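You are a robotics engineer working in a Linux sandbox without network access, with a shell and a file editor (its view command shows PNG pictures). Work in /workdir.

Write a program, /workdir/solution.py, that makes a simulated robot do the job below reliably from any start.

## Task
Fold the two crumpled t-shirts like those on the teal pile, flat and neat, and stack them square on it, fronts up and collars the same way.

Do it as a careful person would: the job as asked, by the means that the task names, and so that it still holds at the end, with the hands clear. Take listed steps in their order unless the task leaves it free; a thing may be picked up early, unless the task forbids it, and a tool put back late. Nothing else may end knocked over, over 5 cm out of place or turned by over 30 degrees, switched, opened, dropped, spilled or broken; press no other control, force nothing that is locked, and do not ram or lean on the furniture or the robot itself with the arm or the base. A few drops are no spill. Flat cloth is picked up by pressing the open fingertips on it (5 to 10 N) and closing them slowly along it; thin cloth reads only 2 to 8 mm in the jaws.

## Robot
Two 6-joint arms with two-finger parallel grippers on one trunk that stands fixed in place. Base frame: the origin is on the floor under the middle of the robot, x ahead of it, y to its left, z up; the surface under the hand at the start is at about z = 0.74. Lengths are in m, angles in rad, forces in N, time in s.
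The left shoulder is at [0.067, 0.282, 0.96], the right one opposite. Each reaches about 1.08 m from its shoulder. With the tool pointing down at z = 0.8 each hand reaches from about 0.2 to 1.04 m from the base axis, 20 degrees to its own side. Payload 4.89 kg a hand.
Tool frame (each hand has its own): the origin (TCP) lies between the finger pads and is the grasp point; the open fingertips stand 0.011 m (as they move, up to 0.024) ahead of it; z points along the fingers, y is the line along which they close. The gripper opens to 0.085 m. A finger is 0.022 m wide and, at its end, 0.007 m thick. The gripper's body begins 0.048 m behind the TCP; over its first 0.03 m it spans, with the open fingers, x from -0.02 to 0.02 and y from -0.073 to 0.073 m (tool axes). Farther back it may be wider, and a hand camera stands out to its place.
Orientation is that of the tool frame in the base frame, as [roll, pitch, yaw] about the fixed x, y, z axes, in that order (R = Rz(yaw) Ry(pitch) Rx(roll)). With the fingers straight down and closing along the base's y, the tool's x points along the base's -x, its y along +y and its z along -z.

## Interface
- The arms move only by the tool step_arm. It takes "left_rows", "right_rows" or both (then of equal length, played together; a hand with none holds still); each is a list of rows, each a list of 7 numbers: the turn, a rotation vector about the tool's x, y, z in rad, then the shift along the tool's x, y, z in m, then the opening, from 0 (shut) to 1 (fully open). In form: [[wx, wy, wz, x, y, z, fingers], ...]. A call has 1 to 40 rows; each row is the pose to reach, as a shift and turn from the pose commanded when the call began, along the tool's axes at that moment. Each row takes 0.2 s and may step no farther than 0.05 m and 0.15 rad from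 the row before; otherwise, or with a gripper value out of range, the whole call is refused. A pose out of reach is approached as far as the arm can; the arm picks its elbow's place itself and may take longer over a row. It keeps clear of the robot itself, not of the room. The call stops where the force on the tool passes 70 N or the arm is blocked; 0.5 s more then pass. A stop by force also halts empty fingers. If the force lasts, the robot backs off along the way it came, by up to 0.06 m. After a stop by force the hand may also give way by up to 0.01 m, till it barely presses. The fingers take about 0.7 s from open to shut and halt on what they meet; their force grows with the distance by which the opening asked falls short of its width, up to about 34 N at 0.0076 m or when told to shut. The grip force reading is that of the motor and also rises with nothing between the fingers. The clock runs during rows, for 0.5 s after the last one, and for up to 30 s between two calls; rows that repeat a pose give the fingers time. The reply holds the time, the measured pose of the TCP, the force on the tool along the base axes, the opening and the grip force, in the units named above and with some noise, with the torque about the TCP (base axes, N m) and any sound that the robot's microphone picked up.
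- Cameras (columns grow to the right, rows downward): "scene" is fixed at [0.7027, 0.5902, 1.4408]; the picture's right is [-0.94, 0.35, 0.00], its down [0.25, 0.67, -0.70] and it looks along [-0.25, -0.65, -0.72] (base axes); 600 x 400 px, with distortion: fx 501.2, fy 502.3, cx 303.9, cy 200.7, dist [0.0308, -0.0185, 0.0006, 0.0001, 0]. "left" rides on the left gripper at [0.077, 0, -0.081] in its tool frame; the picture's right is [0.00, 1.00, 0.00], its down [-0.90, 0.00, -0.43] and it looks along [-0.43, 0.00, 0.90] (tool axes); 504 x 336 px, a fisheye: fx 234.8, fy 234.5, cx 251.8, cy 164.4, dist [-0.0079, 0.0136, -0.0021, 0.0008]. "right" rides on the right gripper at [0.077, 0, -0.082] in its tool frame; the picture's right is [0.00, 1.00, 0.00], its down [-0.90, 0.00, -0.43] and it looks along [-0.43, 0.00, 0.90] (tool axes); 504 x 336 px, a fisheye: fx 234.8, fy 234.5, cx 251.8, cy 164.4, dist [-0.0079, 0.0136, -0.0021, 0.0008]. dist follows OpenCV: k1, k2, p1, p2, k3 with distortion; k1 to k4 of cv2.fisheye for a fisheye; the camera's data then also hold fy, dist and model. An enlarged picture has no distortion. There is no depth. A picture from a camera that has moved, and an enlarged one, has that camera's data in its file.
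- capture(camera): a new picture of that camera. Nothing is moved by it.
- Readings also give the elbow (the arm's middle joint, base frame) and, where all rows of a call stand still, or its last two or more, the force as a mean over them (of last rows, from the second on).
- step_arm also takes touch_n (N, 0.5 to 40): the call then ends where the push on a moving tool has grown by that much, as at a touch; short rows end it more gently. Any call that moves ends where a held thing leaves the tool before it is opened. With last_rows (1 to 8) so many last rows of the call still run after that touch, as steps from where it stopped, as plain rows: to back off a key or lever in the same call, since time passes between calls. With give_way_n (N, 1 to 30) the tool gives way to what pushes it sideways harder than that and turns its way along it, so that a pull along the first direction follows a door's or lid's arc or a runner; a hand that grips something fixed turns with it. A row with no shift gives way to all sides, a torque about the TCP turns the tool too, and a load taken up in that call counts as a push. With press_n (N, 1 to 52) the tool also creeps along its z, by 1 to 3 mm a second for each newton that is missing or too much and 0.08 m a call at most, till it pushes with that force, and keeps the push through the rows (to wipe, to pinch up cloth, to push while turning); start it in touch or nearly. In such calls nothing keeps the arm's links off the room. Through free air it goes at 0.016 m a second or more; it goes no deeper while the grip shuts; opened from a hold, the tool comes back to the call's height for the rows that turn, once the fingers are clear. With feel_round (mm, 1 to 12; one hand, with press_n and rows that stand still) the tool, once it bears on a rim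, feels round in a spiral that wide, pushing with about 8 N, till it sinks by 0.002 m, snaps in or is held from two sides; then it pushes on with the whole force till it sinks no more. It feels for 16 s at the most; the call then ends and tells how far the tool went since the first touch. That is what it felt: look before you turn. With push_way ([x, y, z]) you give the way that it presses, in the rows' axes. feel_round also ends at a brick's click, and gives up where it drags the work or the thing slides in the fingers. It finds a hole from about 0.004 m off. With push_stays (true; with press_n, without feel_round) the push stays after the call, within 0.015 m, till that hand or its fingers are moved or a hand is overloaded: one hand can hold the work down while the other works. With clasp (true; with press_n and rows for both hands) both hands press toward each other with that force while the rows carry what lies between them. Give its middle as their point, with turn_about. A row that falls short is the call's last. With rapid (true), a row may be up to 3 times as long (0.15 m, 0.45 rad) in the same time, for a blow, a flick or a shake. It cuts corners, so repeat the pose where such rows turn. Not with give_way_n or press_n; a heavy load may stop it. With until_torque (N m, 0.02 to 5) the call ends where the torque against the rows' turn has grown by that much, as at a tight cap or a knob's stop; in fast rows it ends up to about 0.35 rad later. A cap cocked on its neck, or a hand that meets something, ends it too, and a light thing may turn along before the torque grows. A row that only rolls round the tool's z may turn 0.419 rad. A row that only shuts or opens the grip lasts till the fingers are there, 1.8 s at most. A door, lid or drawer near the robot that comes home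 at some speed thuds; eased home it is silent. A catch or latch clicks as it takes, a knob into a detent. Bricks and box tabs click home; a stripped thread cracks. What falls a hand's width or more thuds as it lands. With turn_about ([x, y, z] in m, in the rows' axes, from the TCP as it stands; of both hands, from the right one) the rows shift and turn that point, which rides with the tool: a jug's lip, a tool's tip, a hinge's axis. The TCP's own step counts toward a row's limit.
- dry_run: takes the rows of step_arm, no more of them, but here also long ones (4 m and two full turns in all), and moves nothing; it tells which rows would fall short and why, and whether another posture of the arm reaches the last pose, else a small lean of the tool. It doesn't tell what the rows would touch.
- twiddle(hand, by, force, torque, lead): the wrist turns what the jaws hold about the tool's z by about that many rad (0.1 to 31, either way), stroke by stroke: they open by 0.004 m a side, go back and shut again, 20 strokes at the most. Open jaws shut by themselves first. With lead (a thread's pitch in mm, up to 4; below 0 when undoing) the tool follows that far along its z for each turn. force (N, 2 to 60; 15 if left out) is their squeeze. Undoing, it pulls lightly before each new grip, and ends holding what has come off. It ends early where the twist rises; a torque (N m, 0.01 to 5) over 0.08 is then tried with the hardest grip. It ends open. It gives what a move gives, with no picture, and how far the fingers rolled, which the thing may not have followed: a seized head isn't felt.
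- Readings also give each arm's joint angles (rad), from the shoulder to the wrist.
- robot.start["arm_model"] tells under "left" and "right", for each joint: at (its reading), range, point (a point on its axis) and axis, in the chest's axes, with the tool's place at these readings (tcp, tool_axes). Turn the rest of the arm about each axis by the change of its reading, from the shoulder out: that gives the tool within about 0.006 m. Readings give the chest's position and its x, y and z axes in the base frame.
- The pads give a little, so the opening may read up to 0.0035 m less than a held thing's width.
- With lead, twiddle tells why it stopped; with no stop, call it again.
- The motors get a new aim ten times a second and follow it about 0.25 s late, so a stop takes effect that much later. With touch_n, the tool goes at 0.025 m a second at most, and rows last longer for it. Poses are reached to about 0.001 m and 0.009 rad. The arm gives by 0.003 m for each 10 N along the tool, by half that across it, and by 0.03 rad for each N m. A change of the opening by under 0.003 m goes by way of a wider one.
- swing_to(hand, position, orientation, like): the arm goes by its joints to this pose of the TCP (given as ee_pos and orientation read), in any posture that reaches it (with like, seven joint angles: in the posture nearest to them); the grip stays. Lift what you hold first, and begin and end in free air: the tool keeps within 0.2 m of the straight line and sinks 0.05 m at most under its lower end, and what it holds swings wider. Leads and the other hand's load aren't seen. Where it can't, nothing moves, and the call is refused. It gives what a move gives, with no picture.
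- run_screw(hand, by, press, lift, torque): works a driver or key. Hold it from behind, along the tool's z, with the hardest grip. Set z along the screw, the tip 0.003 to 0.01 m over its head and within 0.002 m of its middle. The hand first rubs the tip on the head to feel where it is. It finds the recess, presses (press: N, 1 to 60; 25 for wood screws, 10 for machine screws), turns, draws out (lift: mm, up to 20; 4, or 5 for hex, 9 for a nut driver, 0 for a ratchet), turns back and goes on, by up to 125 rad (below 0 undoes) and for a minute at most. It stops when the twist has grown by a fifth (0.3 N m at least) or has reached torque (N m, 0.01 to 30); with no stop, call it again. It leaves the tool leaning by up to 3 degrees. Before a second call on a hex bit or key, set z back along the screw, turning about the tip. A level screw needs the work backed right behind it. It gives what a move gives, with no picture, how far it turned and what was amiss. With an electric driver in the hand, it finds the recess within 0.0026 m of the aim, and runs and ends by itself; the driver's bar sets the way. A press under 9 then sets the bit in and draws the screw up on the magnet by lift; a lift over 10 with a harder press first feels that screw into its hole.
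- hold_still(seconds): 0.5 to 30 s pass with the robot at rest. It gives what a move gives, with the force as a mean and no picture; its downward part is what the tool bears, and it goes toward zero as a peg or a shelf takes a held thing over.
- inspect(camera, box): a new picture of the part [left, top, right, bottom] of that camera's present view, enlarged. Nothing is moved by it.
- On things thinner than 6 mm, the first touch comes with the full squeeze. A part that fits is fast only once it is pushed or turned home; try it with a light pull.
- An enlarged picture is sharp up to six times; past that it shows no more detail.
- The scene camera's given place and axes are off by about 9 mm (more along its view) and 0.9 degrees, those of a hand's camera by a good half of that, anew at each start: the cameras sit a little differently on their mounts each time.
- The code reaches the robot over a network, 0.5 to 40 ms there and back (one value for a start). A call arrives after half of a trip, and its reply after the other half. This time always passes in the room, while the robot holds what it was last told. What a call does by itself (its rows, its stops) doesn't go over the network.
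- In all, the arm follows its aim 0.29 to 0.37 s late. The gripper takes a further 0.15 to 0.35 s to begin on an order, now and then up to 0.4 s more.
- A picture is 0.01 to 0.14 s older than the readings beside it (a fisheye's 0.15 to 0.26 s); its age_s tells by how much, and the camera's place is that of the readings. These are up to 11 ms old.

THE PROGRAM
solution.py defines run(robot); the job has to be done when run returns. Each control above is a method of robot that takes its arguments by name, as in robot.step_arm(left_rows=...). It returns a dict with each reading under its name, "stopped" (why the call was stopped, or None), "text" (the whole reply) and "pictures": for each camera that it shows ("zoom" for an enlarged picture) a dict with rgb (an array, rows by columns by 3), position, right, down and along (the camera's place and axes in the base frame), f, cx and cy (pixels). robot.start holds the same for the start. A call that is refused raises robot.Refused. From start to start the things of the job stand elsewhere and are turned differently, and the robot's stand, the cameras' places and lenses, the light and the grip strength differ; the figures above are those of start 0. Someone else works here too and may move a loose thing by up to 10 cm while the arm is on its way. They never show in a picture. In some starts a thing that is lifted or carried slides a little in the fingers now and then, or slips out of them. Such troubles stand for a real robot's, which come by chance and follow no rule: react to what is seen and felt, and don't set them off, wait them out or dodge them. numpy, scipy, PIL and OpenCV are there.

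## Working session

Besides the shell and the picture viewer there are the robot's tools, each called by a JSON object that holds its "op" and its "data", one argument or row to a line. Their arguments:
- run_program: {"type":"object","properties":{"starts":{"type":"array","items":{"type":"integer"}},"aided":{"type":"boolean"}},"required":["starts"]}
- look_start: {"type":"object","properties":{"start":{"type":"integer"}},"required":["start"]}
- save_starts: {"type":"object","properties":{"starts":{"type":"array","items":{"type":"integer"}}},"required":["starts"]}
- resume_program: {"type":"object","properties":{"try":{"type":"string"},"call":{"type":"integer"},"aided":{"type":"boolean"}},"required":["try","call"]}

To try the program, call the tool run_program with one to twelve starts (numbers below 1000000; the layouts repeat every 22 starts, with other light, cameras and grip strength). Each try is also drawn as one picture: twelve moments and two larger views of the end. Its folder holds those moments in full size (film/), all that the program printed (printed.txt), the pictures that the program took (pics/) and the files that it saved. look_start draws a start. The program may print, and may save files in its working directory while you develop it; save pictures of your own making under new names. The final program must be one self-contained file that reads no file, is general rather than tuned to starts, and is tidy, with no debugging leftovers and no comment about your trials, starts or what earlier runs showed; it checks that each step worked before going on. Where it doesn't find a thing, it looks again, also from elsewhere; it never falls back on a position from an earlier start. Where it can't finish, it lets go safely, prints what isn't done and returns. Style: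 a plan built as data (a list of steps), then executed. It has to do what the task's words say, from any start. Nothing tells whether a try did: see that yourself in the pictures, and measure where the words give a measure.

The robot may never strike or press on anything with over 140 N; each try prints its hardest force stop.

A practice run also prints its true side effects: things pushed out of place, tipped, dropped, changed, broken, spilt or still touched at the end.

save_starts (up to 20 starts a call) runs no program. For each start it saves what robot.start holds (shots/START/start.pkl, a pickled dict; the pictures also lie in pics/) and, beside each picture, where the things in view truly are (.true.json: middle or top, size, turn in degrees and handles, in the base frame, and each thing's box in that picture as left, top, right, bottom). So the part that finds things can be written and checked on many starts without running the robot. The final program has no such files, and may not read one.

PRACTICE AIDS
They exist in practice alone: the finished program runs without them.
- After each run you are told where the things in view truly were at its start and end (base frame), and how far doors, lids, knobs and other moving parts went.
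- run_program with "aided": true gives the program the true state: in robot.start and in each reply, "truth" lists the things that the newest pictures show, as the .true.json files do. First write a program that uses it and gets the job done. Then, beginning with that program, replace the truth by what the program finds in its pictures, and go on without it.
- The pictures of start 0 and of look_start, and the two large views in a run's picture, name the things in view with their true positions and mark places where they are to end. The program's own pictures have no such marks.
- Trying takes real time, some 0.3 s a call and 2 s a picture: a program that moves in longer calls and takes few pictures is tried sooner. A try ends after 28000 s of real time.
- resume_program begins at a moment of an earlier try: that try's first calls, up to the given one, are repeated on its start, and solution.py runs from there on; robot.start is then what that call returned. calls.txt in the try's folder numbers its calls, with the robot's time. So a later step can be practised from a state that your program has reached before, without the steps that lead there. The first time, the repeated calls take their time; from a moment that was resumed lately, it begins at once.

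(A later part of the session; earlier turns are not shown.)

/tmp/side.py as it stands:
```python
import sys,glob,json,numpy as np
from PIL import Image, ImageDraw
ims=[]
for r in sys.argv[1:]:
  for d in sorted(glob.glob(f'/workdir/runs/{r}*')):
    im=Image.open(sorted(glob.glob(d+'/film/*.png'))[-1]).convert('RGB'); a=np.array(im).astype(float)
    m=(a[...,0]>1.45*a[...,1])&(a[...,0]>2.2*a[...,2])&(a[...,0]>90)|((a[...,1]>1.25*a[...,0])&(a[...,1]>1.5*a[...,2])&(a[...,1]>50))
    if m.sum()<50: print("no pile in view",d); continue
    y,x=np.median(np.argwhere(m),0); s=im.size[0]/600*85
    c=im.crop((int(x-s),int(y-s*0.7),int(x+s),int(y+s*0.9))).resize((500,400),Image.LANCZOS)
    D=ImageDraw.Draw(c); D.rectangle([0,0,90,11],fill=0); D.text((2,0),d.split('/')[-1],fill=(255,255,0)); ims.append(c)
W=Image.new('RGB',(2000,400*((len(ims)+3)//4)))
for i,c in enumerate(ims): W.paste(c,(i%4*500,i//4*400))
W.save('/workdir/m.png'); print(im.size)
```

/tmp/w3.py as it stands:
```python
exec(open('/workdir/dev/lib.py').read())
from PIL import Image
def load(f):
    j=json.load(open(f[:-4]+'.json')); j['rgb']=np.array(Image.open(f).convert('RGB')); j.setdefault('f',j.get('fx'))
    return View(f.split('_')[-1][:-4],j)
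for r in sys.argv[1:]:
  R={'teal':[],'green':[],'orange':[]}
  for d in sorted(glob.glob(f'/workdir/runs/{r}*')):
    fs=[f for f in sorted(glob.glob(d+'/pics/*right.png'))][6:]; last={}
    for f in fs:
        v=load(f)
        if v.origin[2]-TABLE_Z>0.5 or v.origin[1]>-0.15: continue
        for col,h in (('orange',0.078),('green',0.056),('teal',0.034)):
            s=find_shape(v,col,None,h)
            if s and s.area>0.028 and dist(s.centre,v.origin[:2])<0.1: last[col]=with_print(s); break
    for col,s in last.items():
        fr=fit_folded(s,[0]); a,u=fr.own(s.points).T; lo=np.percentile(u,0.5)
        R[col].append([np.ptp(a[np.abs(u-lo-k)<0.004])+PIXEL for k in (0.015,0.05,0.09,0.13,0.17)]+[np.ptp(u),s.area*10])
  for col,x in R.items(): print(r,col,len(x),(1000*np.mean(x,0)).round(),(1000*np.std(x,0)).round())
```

{"op": "run_program", "data": {
  "starts": [91,68,37,38,75,76]
}}

```text
start 91: the program ran to its end; ended at 658 s after 313 calls; force stops 0; side effects: none; picture: runs/032_start91/film.png
truly, at the start (base frame, m): orange t-shirt middle [0.516, 0.194, 0.774], its own corners (two of the hem, then the upper outer ends) [[0.437, 0.164, 0.742], [0.504, 0.195, 0.741], [0.58, 0.105, 0.741], [0.444, 0.245, 0.741]], the middle of its top edge [0.597, 0.191, 0.745], 18% lying open; green t-shirt middle [0.59, -0.167, 0.778], its own corners (two of the hem, then the upper outer ends) [[0.583, -0.213, 0.741], [0.565, -0.162, 0.742], [0.603, -0.081, 0.749], [0.641, -0.22, 0.741]], the middle of its top edge [0.576, -0.139, 0.813], 16% lying open; folded class t-shirt middle [0.38, -0.44, 0.771], turned -89.0 degrees; folded class t-shirt middle [0.39, -0.436, 0.75], turned -91.0 degrees
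truly, at the end (base frame, m): orange t-shirt middle [0.379, -0.439, 0.82], its own corners (two of the hem, then the upper outer ends) [[0.472, -0.377, 0.8], [0.469, -0.459, 0.793], [0.429, -0.436, 0.812], [0.428, -0.374, 0.817]], the middle of its top edge [0.474, -0.492, 0.798], 25% lying open; green t-shirt middle [0.362, -0.446, 0.794], its own corners (two of the hem, then the upper outer ends) [[0.435, -0.401, 0.787], [0.463, -0.513, 0.793], [0.399, -0.477, 0.789], [0.377, -0.402, 0.792]], the middle of its top edge [0.477, -0.46, 0.783], 26% lying open; folded class t-shirt middle [0.38, -0.44, 0.771], turned -89.0 degrees; folded class t-shirt middle [0.39, -0.436, 0.75], turned -91.0 degrees
0 s: find the pile and the shirts
9 s: put the second shirt aside
28 s: lay the first shirt flat
185 s: fold one side of the first shirt
196 s: fold the other side of the first shirt
208 s: fold the first shirt in half
222 s: turn the first shirt to suit the pile
235 s: have the pile within reach
238 s: lay the first shirt on the pile
257 s: check the first shirt on the pile
the green shirt lies 6 mm and -5 degrees off the pile, and juts out by 15 mm
260 s: have the pile in its place
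260 s: lay the second shirt flat
384 s: fold one side of the second shirt
396 s: fold the other side of the second shirt
409 s: fold the second shirt in half
423 s: turn the second shirt to suit the pile
437 s: have the pile within reach
439 s: lay the second shirt on the pile
460 s: check the second shirt on the pile
the orange shirt lies 13 mm and 0 degrees off the pile, and juts out by 17 mm
setback: it does not lie neat and square on the pile
463 s: lay the second shirt flat
581 s: fold one side of the second shirt
591 s: fold the other side of the second shirt
604 s: fold the second shirt in half
618 s: turn the second shirt to suit the pile
632 s: have the pile within reach
634 s: lay the second shirt on the pile
654 s: check the second shirt on the pile
the orange shirt lies 10 mm and -7 degrees off the pile, and juts out by 16 mm
657 s: have the pile in its place
done

start 68: the program ran to its end; ended at 390 s after 185 calls; force stops 0; side effects: none; picture: runs/032_start68/film.png
truly, at the start (base frame, m): orange t-shirt middle [0.689, 0.056, 0.774], its own corners (two of the hem, then the upper outer ends) [[0.612, 0.022, 0.742], [0.677, 0.056, 0.741], [0.758, -0.029, 0.741], [0.614, 0.103, 0.741]], the middle of its top edge [0.77, 0.058, 0.745], 18% lying open; green t-shirt middle [0.742, -0.196, 0.778], its own corners (two of the hem, then the upper outer ends) [[0.739, -0.242, 0.741], [0.717, -0.194, 0.742], [0.746, -0.11, 0.749], [0.798, -0.244, 0.741]], the middle of its top edge [0.725, -0.17, 0.813], 17% lying open; folded class t-shirt middle [0.53, -0.49, 0.771], turned -89.0 degrees; folded class t-shirt middle [0.54, -0.486, 0.75], turned -91.0 degrees
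truly, at the end (base frame, m): orange t-shirt middle [0.533, -0.49, 0.82], its own corners (two of the hem, then the upper outer ends) [[0.633, -0.453, 0.795], [0.63, -0.512, 0.801], [0.568, -0.529, 0.822], [0.562, -0.46, 0.813]], the middle of its top edge [0.636, -0.49, 0.795], 24% lying open; green t-shirt middle [0.531, -0.489, 0.794], its own corners (two of the hem, then the upper outer ends) [[0.637, -0.412, 0.78], [0.62, -0.54, 0.785], [0.56, -0.438, 0.796], [0.572, -0.538, 0.799]], the middle of its top edge [0.645, -0.486, 0.782], 27% lying open; folded class t-shirt middle [0.53, -0.49, 0.771], turned -89.0 degrees; folded class t-shirt middle [0.54, -0.486, 0.75], turned -91.0 degrees
0 s: find the pile and the shirts
9 s: put the second shirt aside
32 s: lay the first shirt flat
97 s: fold one side of the first shirt
110 s: fold the other side of the first shirt
122 s: fold the first shirt in half
137 s: turn the first shirt to suit the pile
151 s: have the pile within reach
153 s: lay the first shirt on the pile
173 s: check the first shirt on the pile
the green shirt lies 13 mm and 1 degrees off the pile, and juts out by 5 mm
176 s: have the pile in its place
176 s: lay the second shirt flat
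setback: the cloth has slipped from a hand
223 s: lay the second shirt flat
311 s: fold one side of the second shirt
322 s: fold the other side of the second shirt
334 s: fold the second shirt in half
349 s: turn the second shirt to suit the pile
364 s: have the pile within reach
366 s: lay the second shirt on the pile
386 s: check the second shirt on the pile
the orange shirt lies 11 mm and -1 degrees off the pile, and juts out by -2 mm
388 s: have the pile in its place
done

start 37: the program ran to its end; ended at 455 s after 214 calls; force stops 0; side effects: none; picture: runs/032_start37/film.png
truly, at the start (base frame, m): orange t-shirt middle [0.618, 0.215, 0.774], its own corners (two of the hem, then the upper outer ends) [[0.543, 0.175, 0.742], [0.605, 0.214, 0.741], [0.693, 0.136, 0.741], [0.539, 0.256, 0.741]], the middle of its top edge [0.698, 0.224, 0.745], 19% lying open; green t-shirt middle [0.661, -0.133, 0.778], its own corners (two of the hem, then the upper outer ends) [[0.646, -0.177, 0.741], [0.636, -0.125, 0.742], [0.687, -0.051, 0.749], [0.702, -0.194, 0.741]], the middle of its top edge [0.651, -0.103, 0.813], 17% lying open; folded class t-shirt middle [0.48, -0.44, 0.771], turned -89.0 degrees; folded class t-shirt middle [0.49, -0.436, 0.75], turned -91.0 degrees
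truly, at the end (base frame, m): orange t-shirt middle [0.494, -0.437, 0.818], its own corners (two of the hem, then the upper outer ends) [[0.561, -0.343, 0.763], [0.573, -0.5, 0.804], [0.549, -0.391, 0.82], [0.56, -0.436, 0.803]], the middle of its top edge [0.594, -0.472, 0.788], 28% lying open; green t-shirt middle [0.476, -0.446, 0.794], its own corners (two of the hem, then the upper outer ends) [[0.58, -0.411, 0.786], [0.58, -0.472, 0.788], [0.517, -0.487, 0.79], [0.5, -0.379, 0.79]], the middle of its top edge [0.584, -0.452, 0.787], 24% lying open; folded class t-shirt middle [0.48, -0.44, 0.771], turned -89.0 degrees; folded class t-shirt middle [0.49, -0.436, 0.75], turned -91.0 degrees
0 s: find the pile and the shirts
9 s: put the second shirt aside
32 s: lay the first shirt flat
201 s: fold one side of the first shirt
212 s: fold the other side of the first shirt
226 s: fold the first shirt in half
240 s: turn the first shirt to suit the pile
242 s: have the pile within reach
244 s: lay the first shirt on the pile
265 s: check the first shirt on the pile
the green shirt lies 13 mm and -2 degrees off the pile, and juts out by 9 mm
268 s: have the pile in its place
268 s: lay the second shirt flat
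374 s: fold one side of the second shirt
386 s: fold the other side of the second shirt
400 s: fold the second shirt in half
415 s: turn the second shirt to suit the pile
429 s: have the pile within reach
431 s: lay the second shirt on the pile
451 s: check the second shirt on the pile
the orange shirt lies 17 mm and -6 degrees off the pile, and juts out by 13 mm
454 s: have the pile in its place
done

start 38: the program ran to its end; ended at 847 s after 415 calls; force stops 0; side effects: none; picture: runs/032_start38/film.png
truly, at the start (base frame, m): orange t-shirt middle [0.728, 0.115, 0.774], its own corners (two of the hem, then the upper outer ends) [[0.644, 0.105, 0.742], [0.716, 0.119, 0.741], [0.769, 0.014, 0.741], [0.67, 0.182, 0.741]], the middle of its top edge [0.806, 0.094, 0.745], 19% lying open; green t-shirt middle [0.697, -0.242, 0.779], its own corners (two of the hem, then the upper outer ends) [[0.706, -0.288, 0.741], [0.672, -0.247, 0.742], [0.681, -0.157, 0.749], [0.763, -0.275, 0.741]], the middle of its top edge [0.674, -0.221, 0.813], 17% lying open; folded class t-shirt middle [0.48, -0.49, 0.771], turned -89.0 degrees
truly, at the end (base frame, m): orange t-shirt middle [0.48, -0.492, 0.819], its own corners (two of the hem, then the upper outer ends) [[0.602, -0.425, 0.798], [0.589, -0.53, 0.801], [0.504, -0.545, 0.813], [0.481, -0.444, 0.825]], the middle of its top edge [0.578, -0.507, 0.804], 25% lying open; green t-shirt middle [0.478, -0.488, 0.794], its own corners (two of the hem, then the upper outer ends) [[0.578, -0.44, 0.787], [0.558, -0.527, 0.789], [0.509, -0.431, 0.798], [0.502, -0.507, 0.792]], the middle of its top edge [0.59, -0.498, 0.783], 26% lying open; folded class t-shirt middle [0.48, -0.49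, 0.771], turned -89.0 degrees; folded class t-shirt middle [0.49, -0.486, 0.75], turned -91.0 degrees
0 s: find the pile and the shirts
9 s: put the second shirt aside
30 s: lay the first shirt flat
95 s: fold one side of the first shirt
107 s: fold the other side of the first shirt
120 s: fold the first shirt in half
135 s: turn the first shirt to suit the pile
149 s: have the pile within reach
151 s: lay the first shirt on the pile
171 s: check the first shirt on the pile
the green shirt lies 13 mm and -4 degrees off the pile, and juts out by 23 mm
setback: it does not lie neat and square on the pile
174 s: put the second shirt aside
175 s: lay the first shirt flat
313 s: fold one side of the first shirt
323 s: fold the other side of the first shirt
337 s: fold the first shirt in half
350 s: turn the first shirt to suit the pile
352 s: have the pile within reach
354 s: lay the first shirt on the pile
375 s: check the first shirt on the pile
the green shirt lies 21 mm and -8 degrees off the pile, and juts out by 18 mm
setback: it does not lie neat and square on the pile
378 s: put the second shirt aside
379 s: lay the first shirt flat
455 s: fold one side of the first shirt
466 s: fold the other side of the first shirt
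480 s: fold the first shirt in half
495 s: turn the first shirt to suit the pile
497 s: have the pile within reach
499 s: lay the first shirt on the pile
519 s: check the first shirt on the pile
the green shirt lies 20 mm and 4 degrees off the pile, and juts out by 14 mm
setback: it does not lie neat and square on the pile
521 s: put the second shirt aside
523 s: lay the first shirt flat
598 s: fold one side of the first shirt
611 s: fold the other side of the first shirt
624 s: fold the first shirt in half
638 s: turn the first shirt to suit the pile
640 s: have the pile within reach
642 s: lay the first shirt on the pile
662 s: check the first shirt on the pile
the green shirt lies 11 mm and -1 degrees off the pile, and juts out by 2 mm
665 s: have the pile in its place
665 s: lay the second shirt flat
766 s: fold one side of the second shirt
779 s: fold the other side of the second shirt
793 s: fold the second shirt in half
807 s: turn the second shirt to suit the pile
821 s: have the pile within reach
824 s: lay the second shirt on the pile
844 s: check the second shirt on the pile
the orange shirt lies 10 mm and -3 degrees off the pile, and juts out by 9 mm
846 s: have the pile in its place
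done

start 75: the program ran to its end; ended at 417 s after 189 calls; force stops 0; side effects: none; picture: runs/032_start75/film.png
truly, at the start (base frame, m): orange t-shirt middle [0.828, 0.02, 0.774], its own corners (two of the hem, then the upper outer ends) [[0.749, -0.011, 0.742], [0.815, 0.021, 0.741], [0.894, -0.067, 0.741], [0.754, 0.069, 0.741]], the middle of its top edge [0.909, 0.02, 0.745], 18% lying open; green t-shirt middle [0.764, -0.281, 0.778], its own corners (two of the hem, then the upper outer ends) [[0.752, -0.326, 0.741], [0.739, -0.275, 0.742], [0.785, -0.197, 0.749], [0.809, -0.339, 0.741]], the middle of its top edge [0.752, -0.252, 0.813], 17% lying open; folded class t-shirt middle [0.63, -0.589, 0.771], turned -89.0 degrees; folded class t-shirt middle [0.64, -0.585, 0.75], turned -91.0 degrees
truly, at the end (base frame, m): orange t-shirt middle [0.622, -0.625, 0.818], its own corners (two of the hem, then the upper outer ends) [[0.728, -0.607, 0.798], [0.74, -0.658, 0.799], [0.621, -0.566, 0.83], [0.662, -0.704, 0.811]], the middle of its top edge [0.722, -0.616, 0.806], 23% lying open; green t-shirt middle [0.629, -0.626, 0.793], its own corners (two of the hem, then the upper outer ends) [[0.742, -0.576, 0.788], [0.744, -0.666, 0.783], [0.649, -0.689, 0.791], [0.665, -0.576, 0.791]], the middle of its top edge [0.732, -0.637, 0.787], 26% lying open; folded class t-shirt middle [0.627, -0.606, 0.771], turned -92.0 degrees
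0 s: find the pile and the shirts
9 s: put the second shirt aside
29 s: lay the first shirt flat
113 s: fold one side of the first shirt
123 s: fold the other side of the first shirt
136 s: fold the first shirt in half
150 s: turn the first shirt to suit the pile
163 s: have the pile within reach
186 s: lay the first shirt on the pile
205 s: check the first shirt on the pile
the green shirt lies 15 mm and -1 degrees off the pile, and juts out by 7 mm
207 s: have the pile in its place
229 s: lay the second shirt flat
296 s: fold one side of the second shirt
308 s: fold the other side of the second shirt
321 s: fold the second shirt in half
334 s: turn the second shirt to suit the pile
348 s: have the pile within reach
372 s: lay the second shirt on the pile
391 s: check the second shirt on the pile
the orange shirt lies 7 mm and 4 degrees off the pile, and juts out by -5 mm
393 s: have the pile in its place
done

start 76: the program ran to its end; ended at 588 s after 283 calls; force stops 0; side effects: none; picture: runs/032_start76/film.png
truly, at the start (base frame, m): orange t-shirt middle [0.595, 0.28, 0.774], its own corners (two of the hem, then the upper outer ends) [[0.513, 0.302, 0.742], [0.585, 0.288, 0.741], [0.595, 0.171, 0.741], [0.566, 0.364, 0.741]], the middle of its top edge [0.66, 0.231, 0.745], 18% lying open; green t-shirt middle [0.49, -0.066, 0.779], its own corners (two of the hem, then the upper outer ends) [[0.467, -0.107, 0.741], [0.468, -0.054, 0.742], [0.531, 0.009, 0.749], [0.519, -0.134, 0.741]], the middle of its top edge [0.486, -0.035, 0.813], 17% lying open; folded class t-shirt middle [0.38, -0.34, 0.771], turned -89.0 degrees; folded class t-shirt middle [0.39, -0.336, 0.75], turned -91.0 degrees
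truly, at the end (base frame, m): orange t-shirt middle [0.373, -0.335, 0.82], its own corners (two of the hem, then the upper outer ends) [[0.476, -0.289, 0.802], [0.476, -0.345, 0.795], [0.399, -0.362, 0.821], [0.411, -0.286, 0.819]], the middle of its top edge [0.469, -0.348, 0.8], 24% lying open; green t-shirt middle [0.363, -0.344, 0.794], its own corners (two of the hem, then the upper outer ends) [[0.477, -0.3, 0.789], [0.48, -0.387, 0.79], [0.385, -0.374, 0.794], [0.389, -0.3, 0.79]], the middle of its top edge [0.462, -0.361, 0.789], 25% lying open; folded class t-shirt middle [0.38, -0.34, 0.771], turned -89.0 degrees; folded class t-shirt middle [0.39, -0.336, 0.75], turned -91.0 degrees
0 s: find the pile and the shirts
9 s: put the second shirt aside
29 s: lay the first shirt flat
115 s: fold one side of the first shirt
126 s: fold the other side of the first shirt
138 s: fold the first shirt in half
152 s: turn the first shirt to suit the pile
165 s: have the pile within reach
167 s: lay the first shirt on the pile
186 s: check the first shirt on the pile
the green shirt lies 12 mm and -6 degrees off the pile, and juts out by 21 mm
setback: it does not lie neat and square on the pile
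188 s: put the second shirt aside
191 s: lay the first shirt flat
370 s: fold one side of the first shirt
382 s: fold the other side of the first shirt
394 s: fold the first shirt in half
407 s: turn the first shirt to suit the pile
409 s: have the pile within reach
411 s: lay the first shirt on the pile
430 s: check the first shirt on the pile
the green shirt lies 8 mm and -1 degrees off the pile, and juts out by 12 mm
432 s: have the pile in its place
432 s: lay the second shirt flat
520 s: fold one side of the second shirt
532 s: fold the other side of the second shirt
546 s: fold the second shirt in half
561 s: turn the second shirt to suit the pile
563 s: have the pile within reach
565 s: lay the second shirt on the pile
584 s: check the second shirt on the pile
the orange shirt lies 4 mm and -3 degrees off the pile, and juts out by 1 mm
586 s: have the pile in its place
done
```

```bash
cd /workdir && md5sum solution.py && python3 /tmp/side.py 032 && cp m.png m2.png && python3 dev/fin.py 032 && python3 /tmp/w3.py 032
```

```text
012fbcd3034b684e5603c52c6b3e49ef  solution.py
no pile in view /workdir/runs/032_start91
(640, 400)
(1700, 3740)
032 teal 6 [167. 173. 176. 178. 178. 216. 357.] [ 3.  3.  3.  3.  3.  4. 13.]
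032 green 6 [161. 164. 171. 180. 186. 219. 360.] [ 9. 10.  7.  5.  4.  5. 20.]
032 orange 6 [156. 160. 172. 182. 185. 214. 345.] [ 7.  9. 11. 10. 13.  6. 23.]
```

View /workdir/m.png

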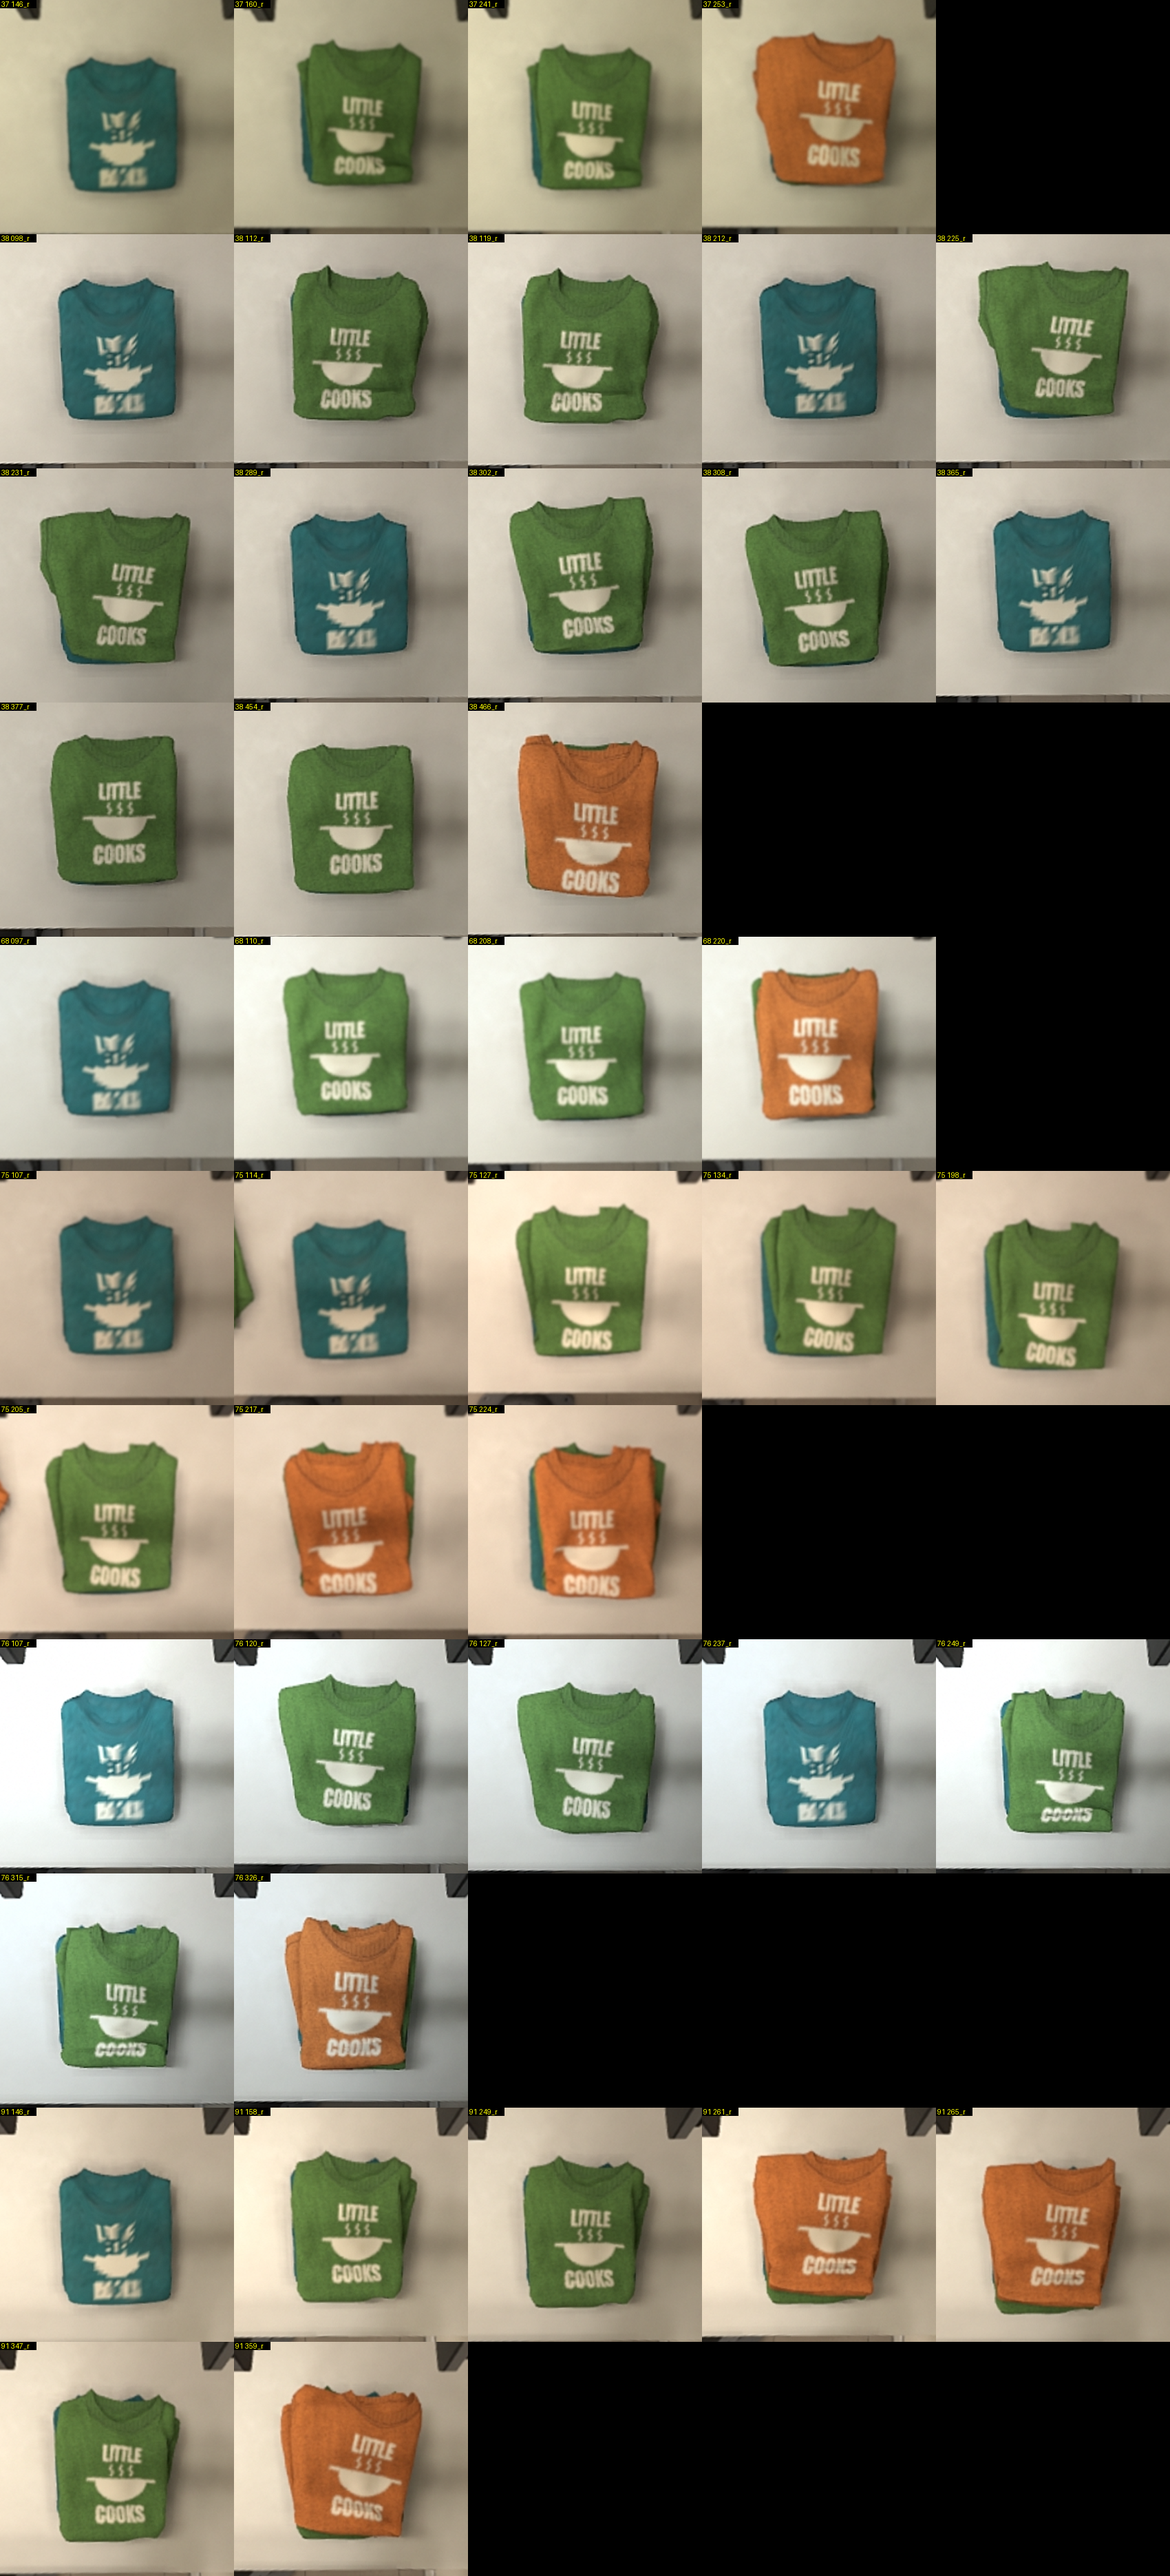

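View /workdir/m2.png

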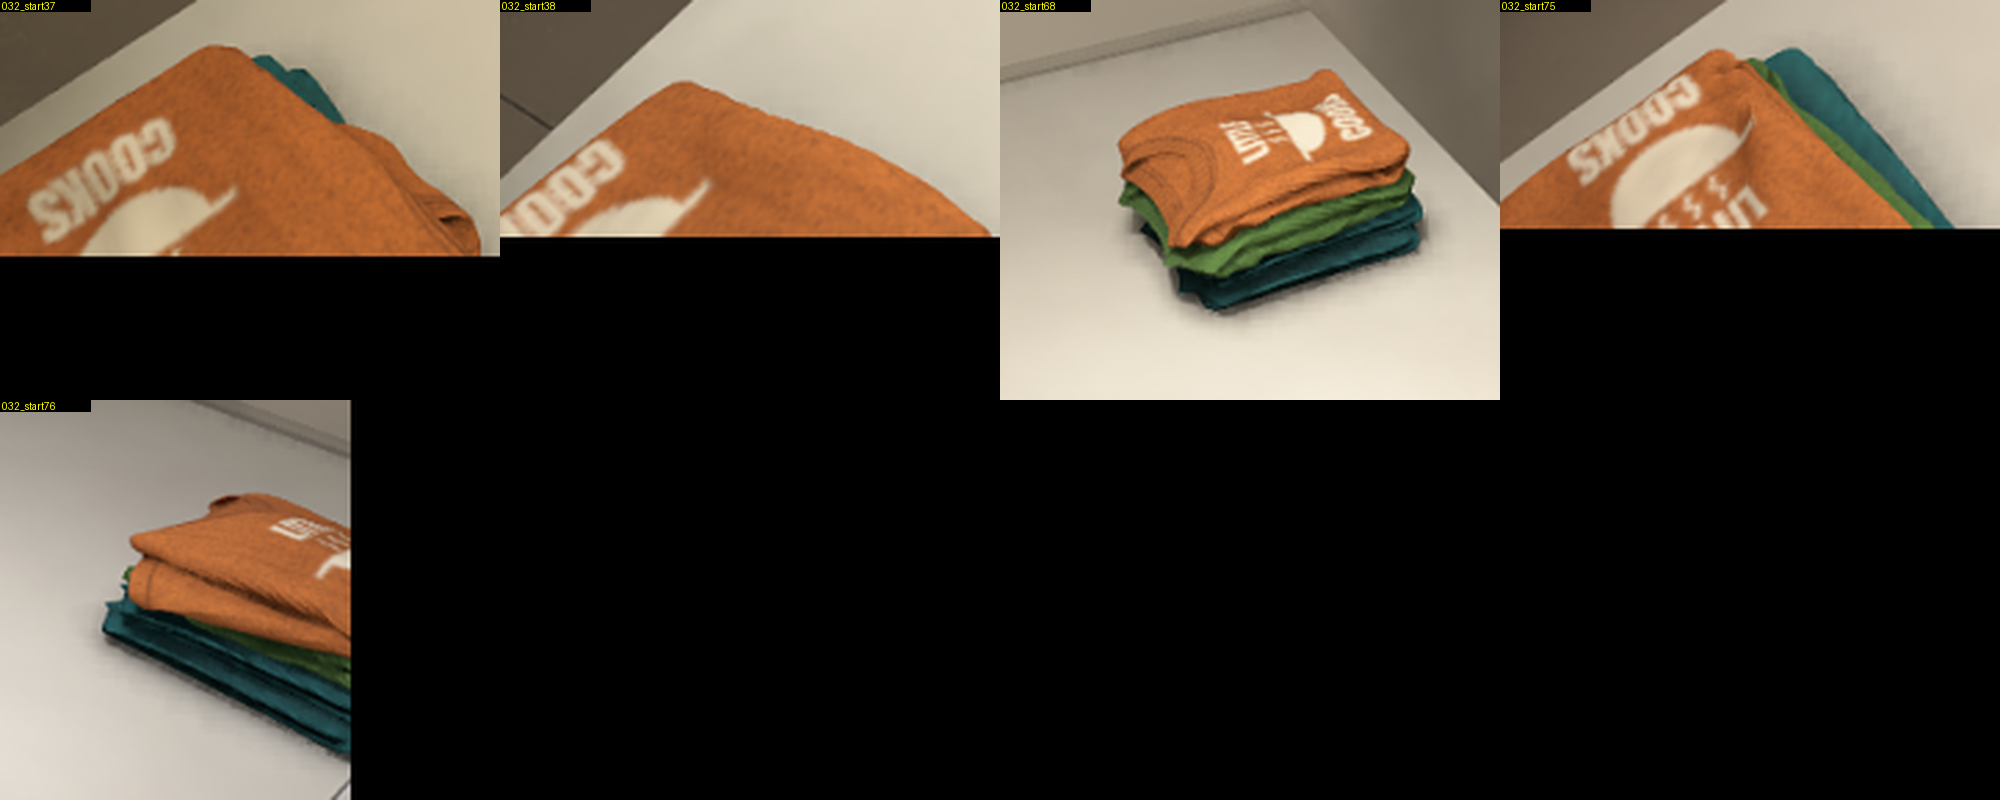

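```bash
cd /workdir; md5sum solution.py; wc solution.py; ls; ls dev
```

```text
012fbcd3034b684e5603c52c6b3e49ef  solution.py
 1422  8652 70493 solution.py
dev
m.png
m2.png
m3.png
m_hand.png
m_scene.png
pics
runs
shots
solution.py
start0
ab.py
base.py
big.py
build.sh
cal_eval.py
cal_test.py
chk.py
dbg.py
ds.py
e1.py
e2.py
e2lib.py
e3.py
e4.py
e5.py
e6.py
e7.py
e8.py
e9.py
f1.py
f2.py
fin.py
flaps.py
force.py
g1.py
g2.py
h.py
lg.py
lib.py
mk.py
mock.py
mont.py
old
orc.py
orc2.py
orc3.py
orc_show.py
p0_head.py
p1_arms.py
p2_eyes.py
p2b_shirt.py
p3_cell.py
p4_steps.py
rec.py
sheet.py
st.py
st2.py
state.py
stk.py
t_collar.py
t_hem.py
t_hem2.py
t_table.py
v13
v20
v25
v28
v30
v32
vis.py
```

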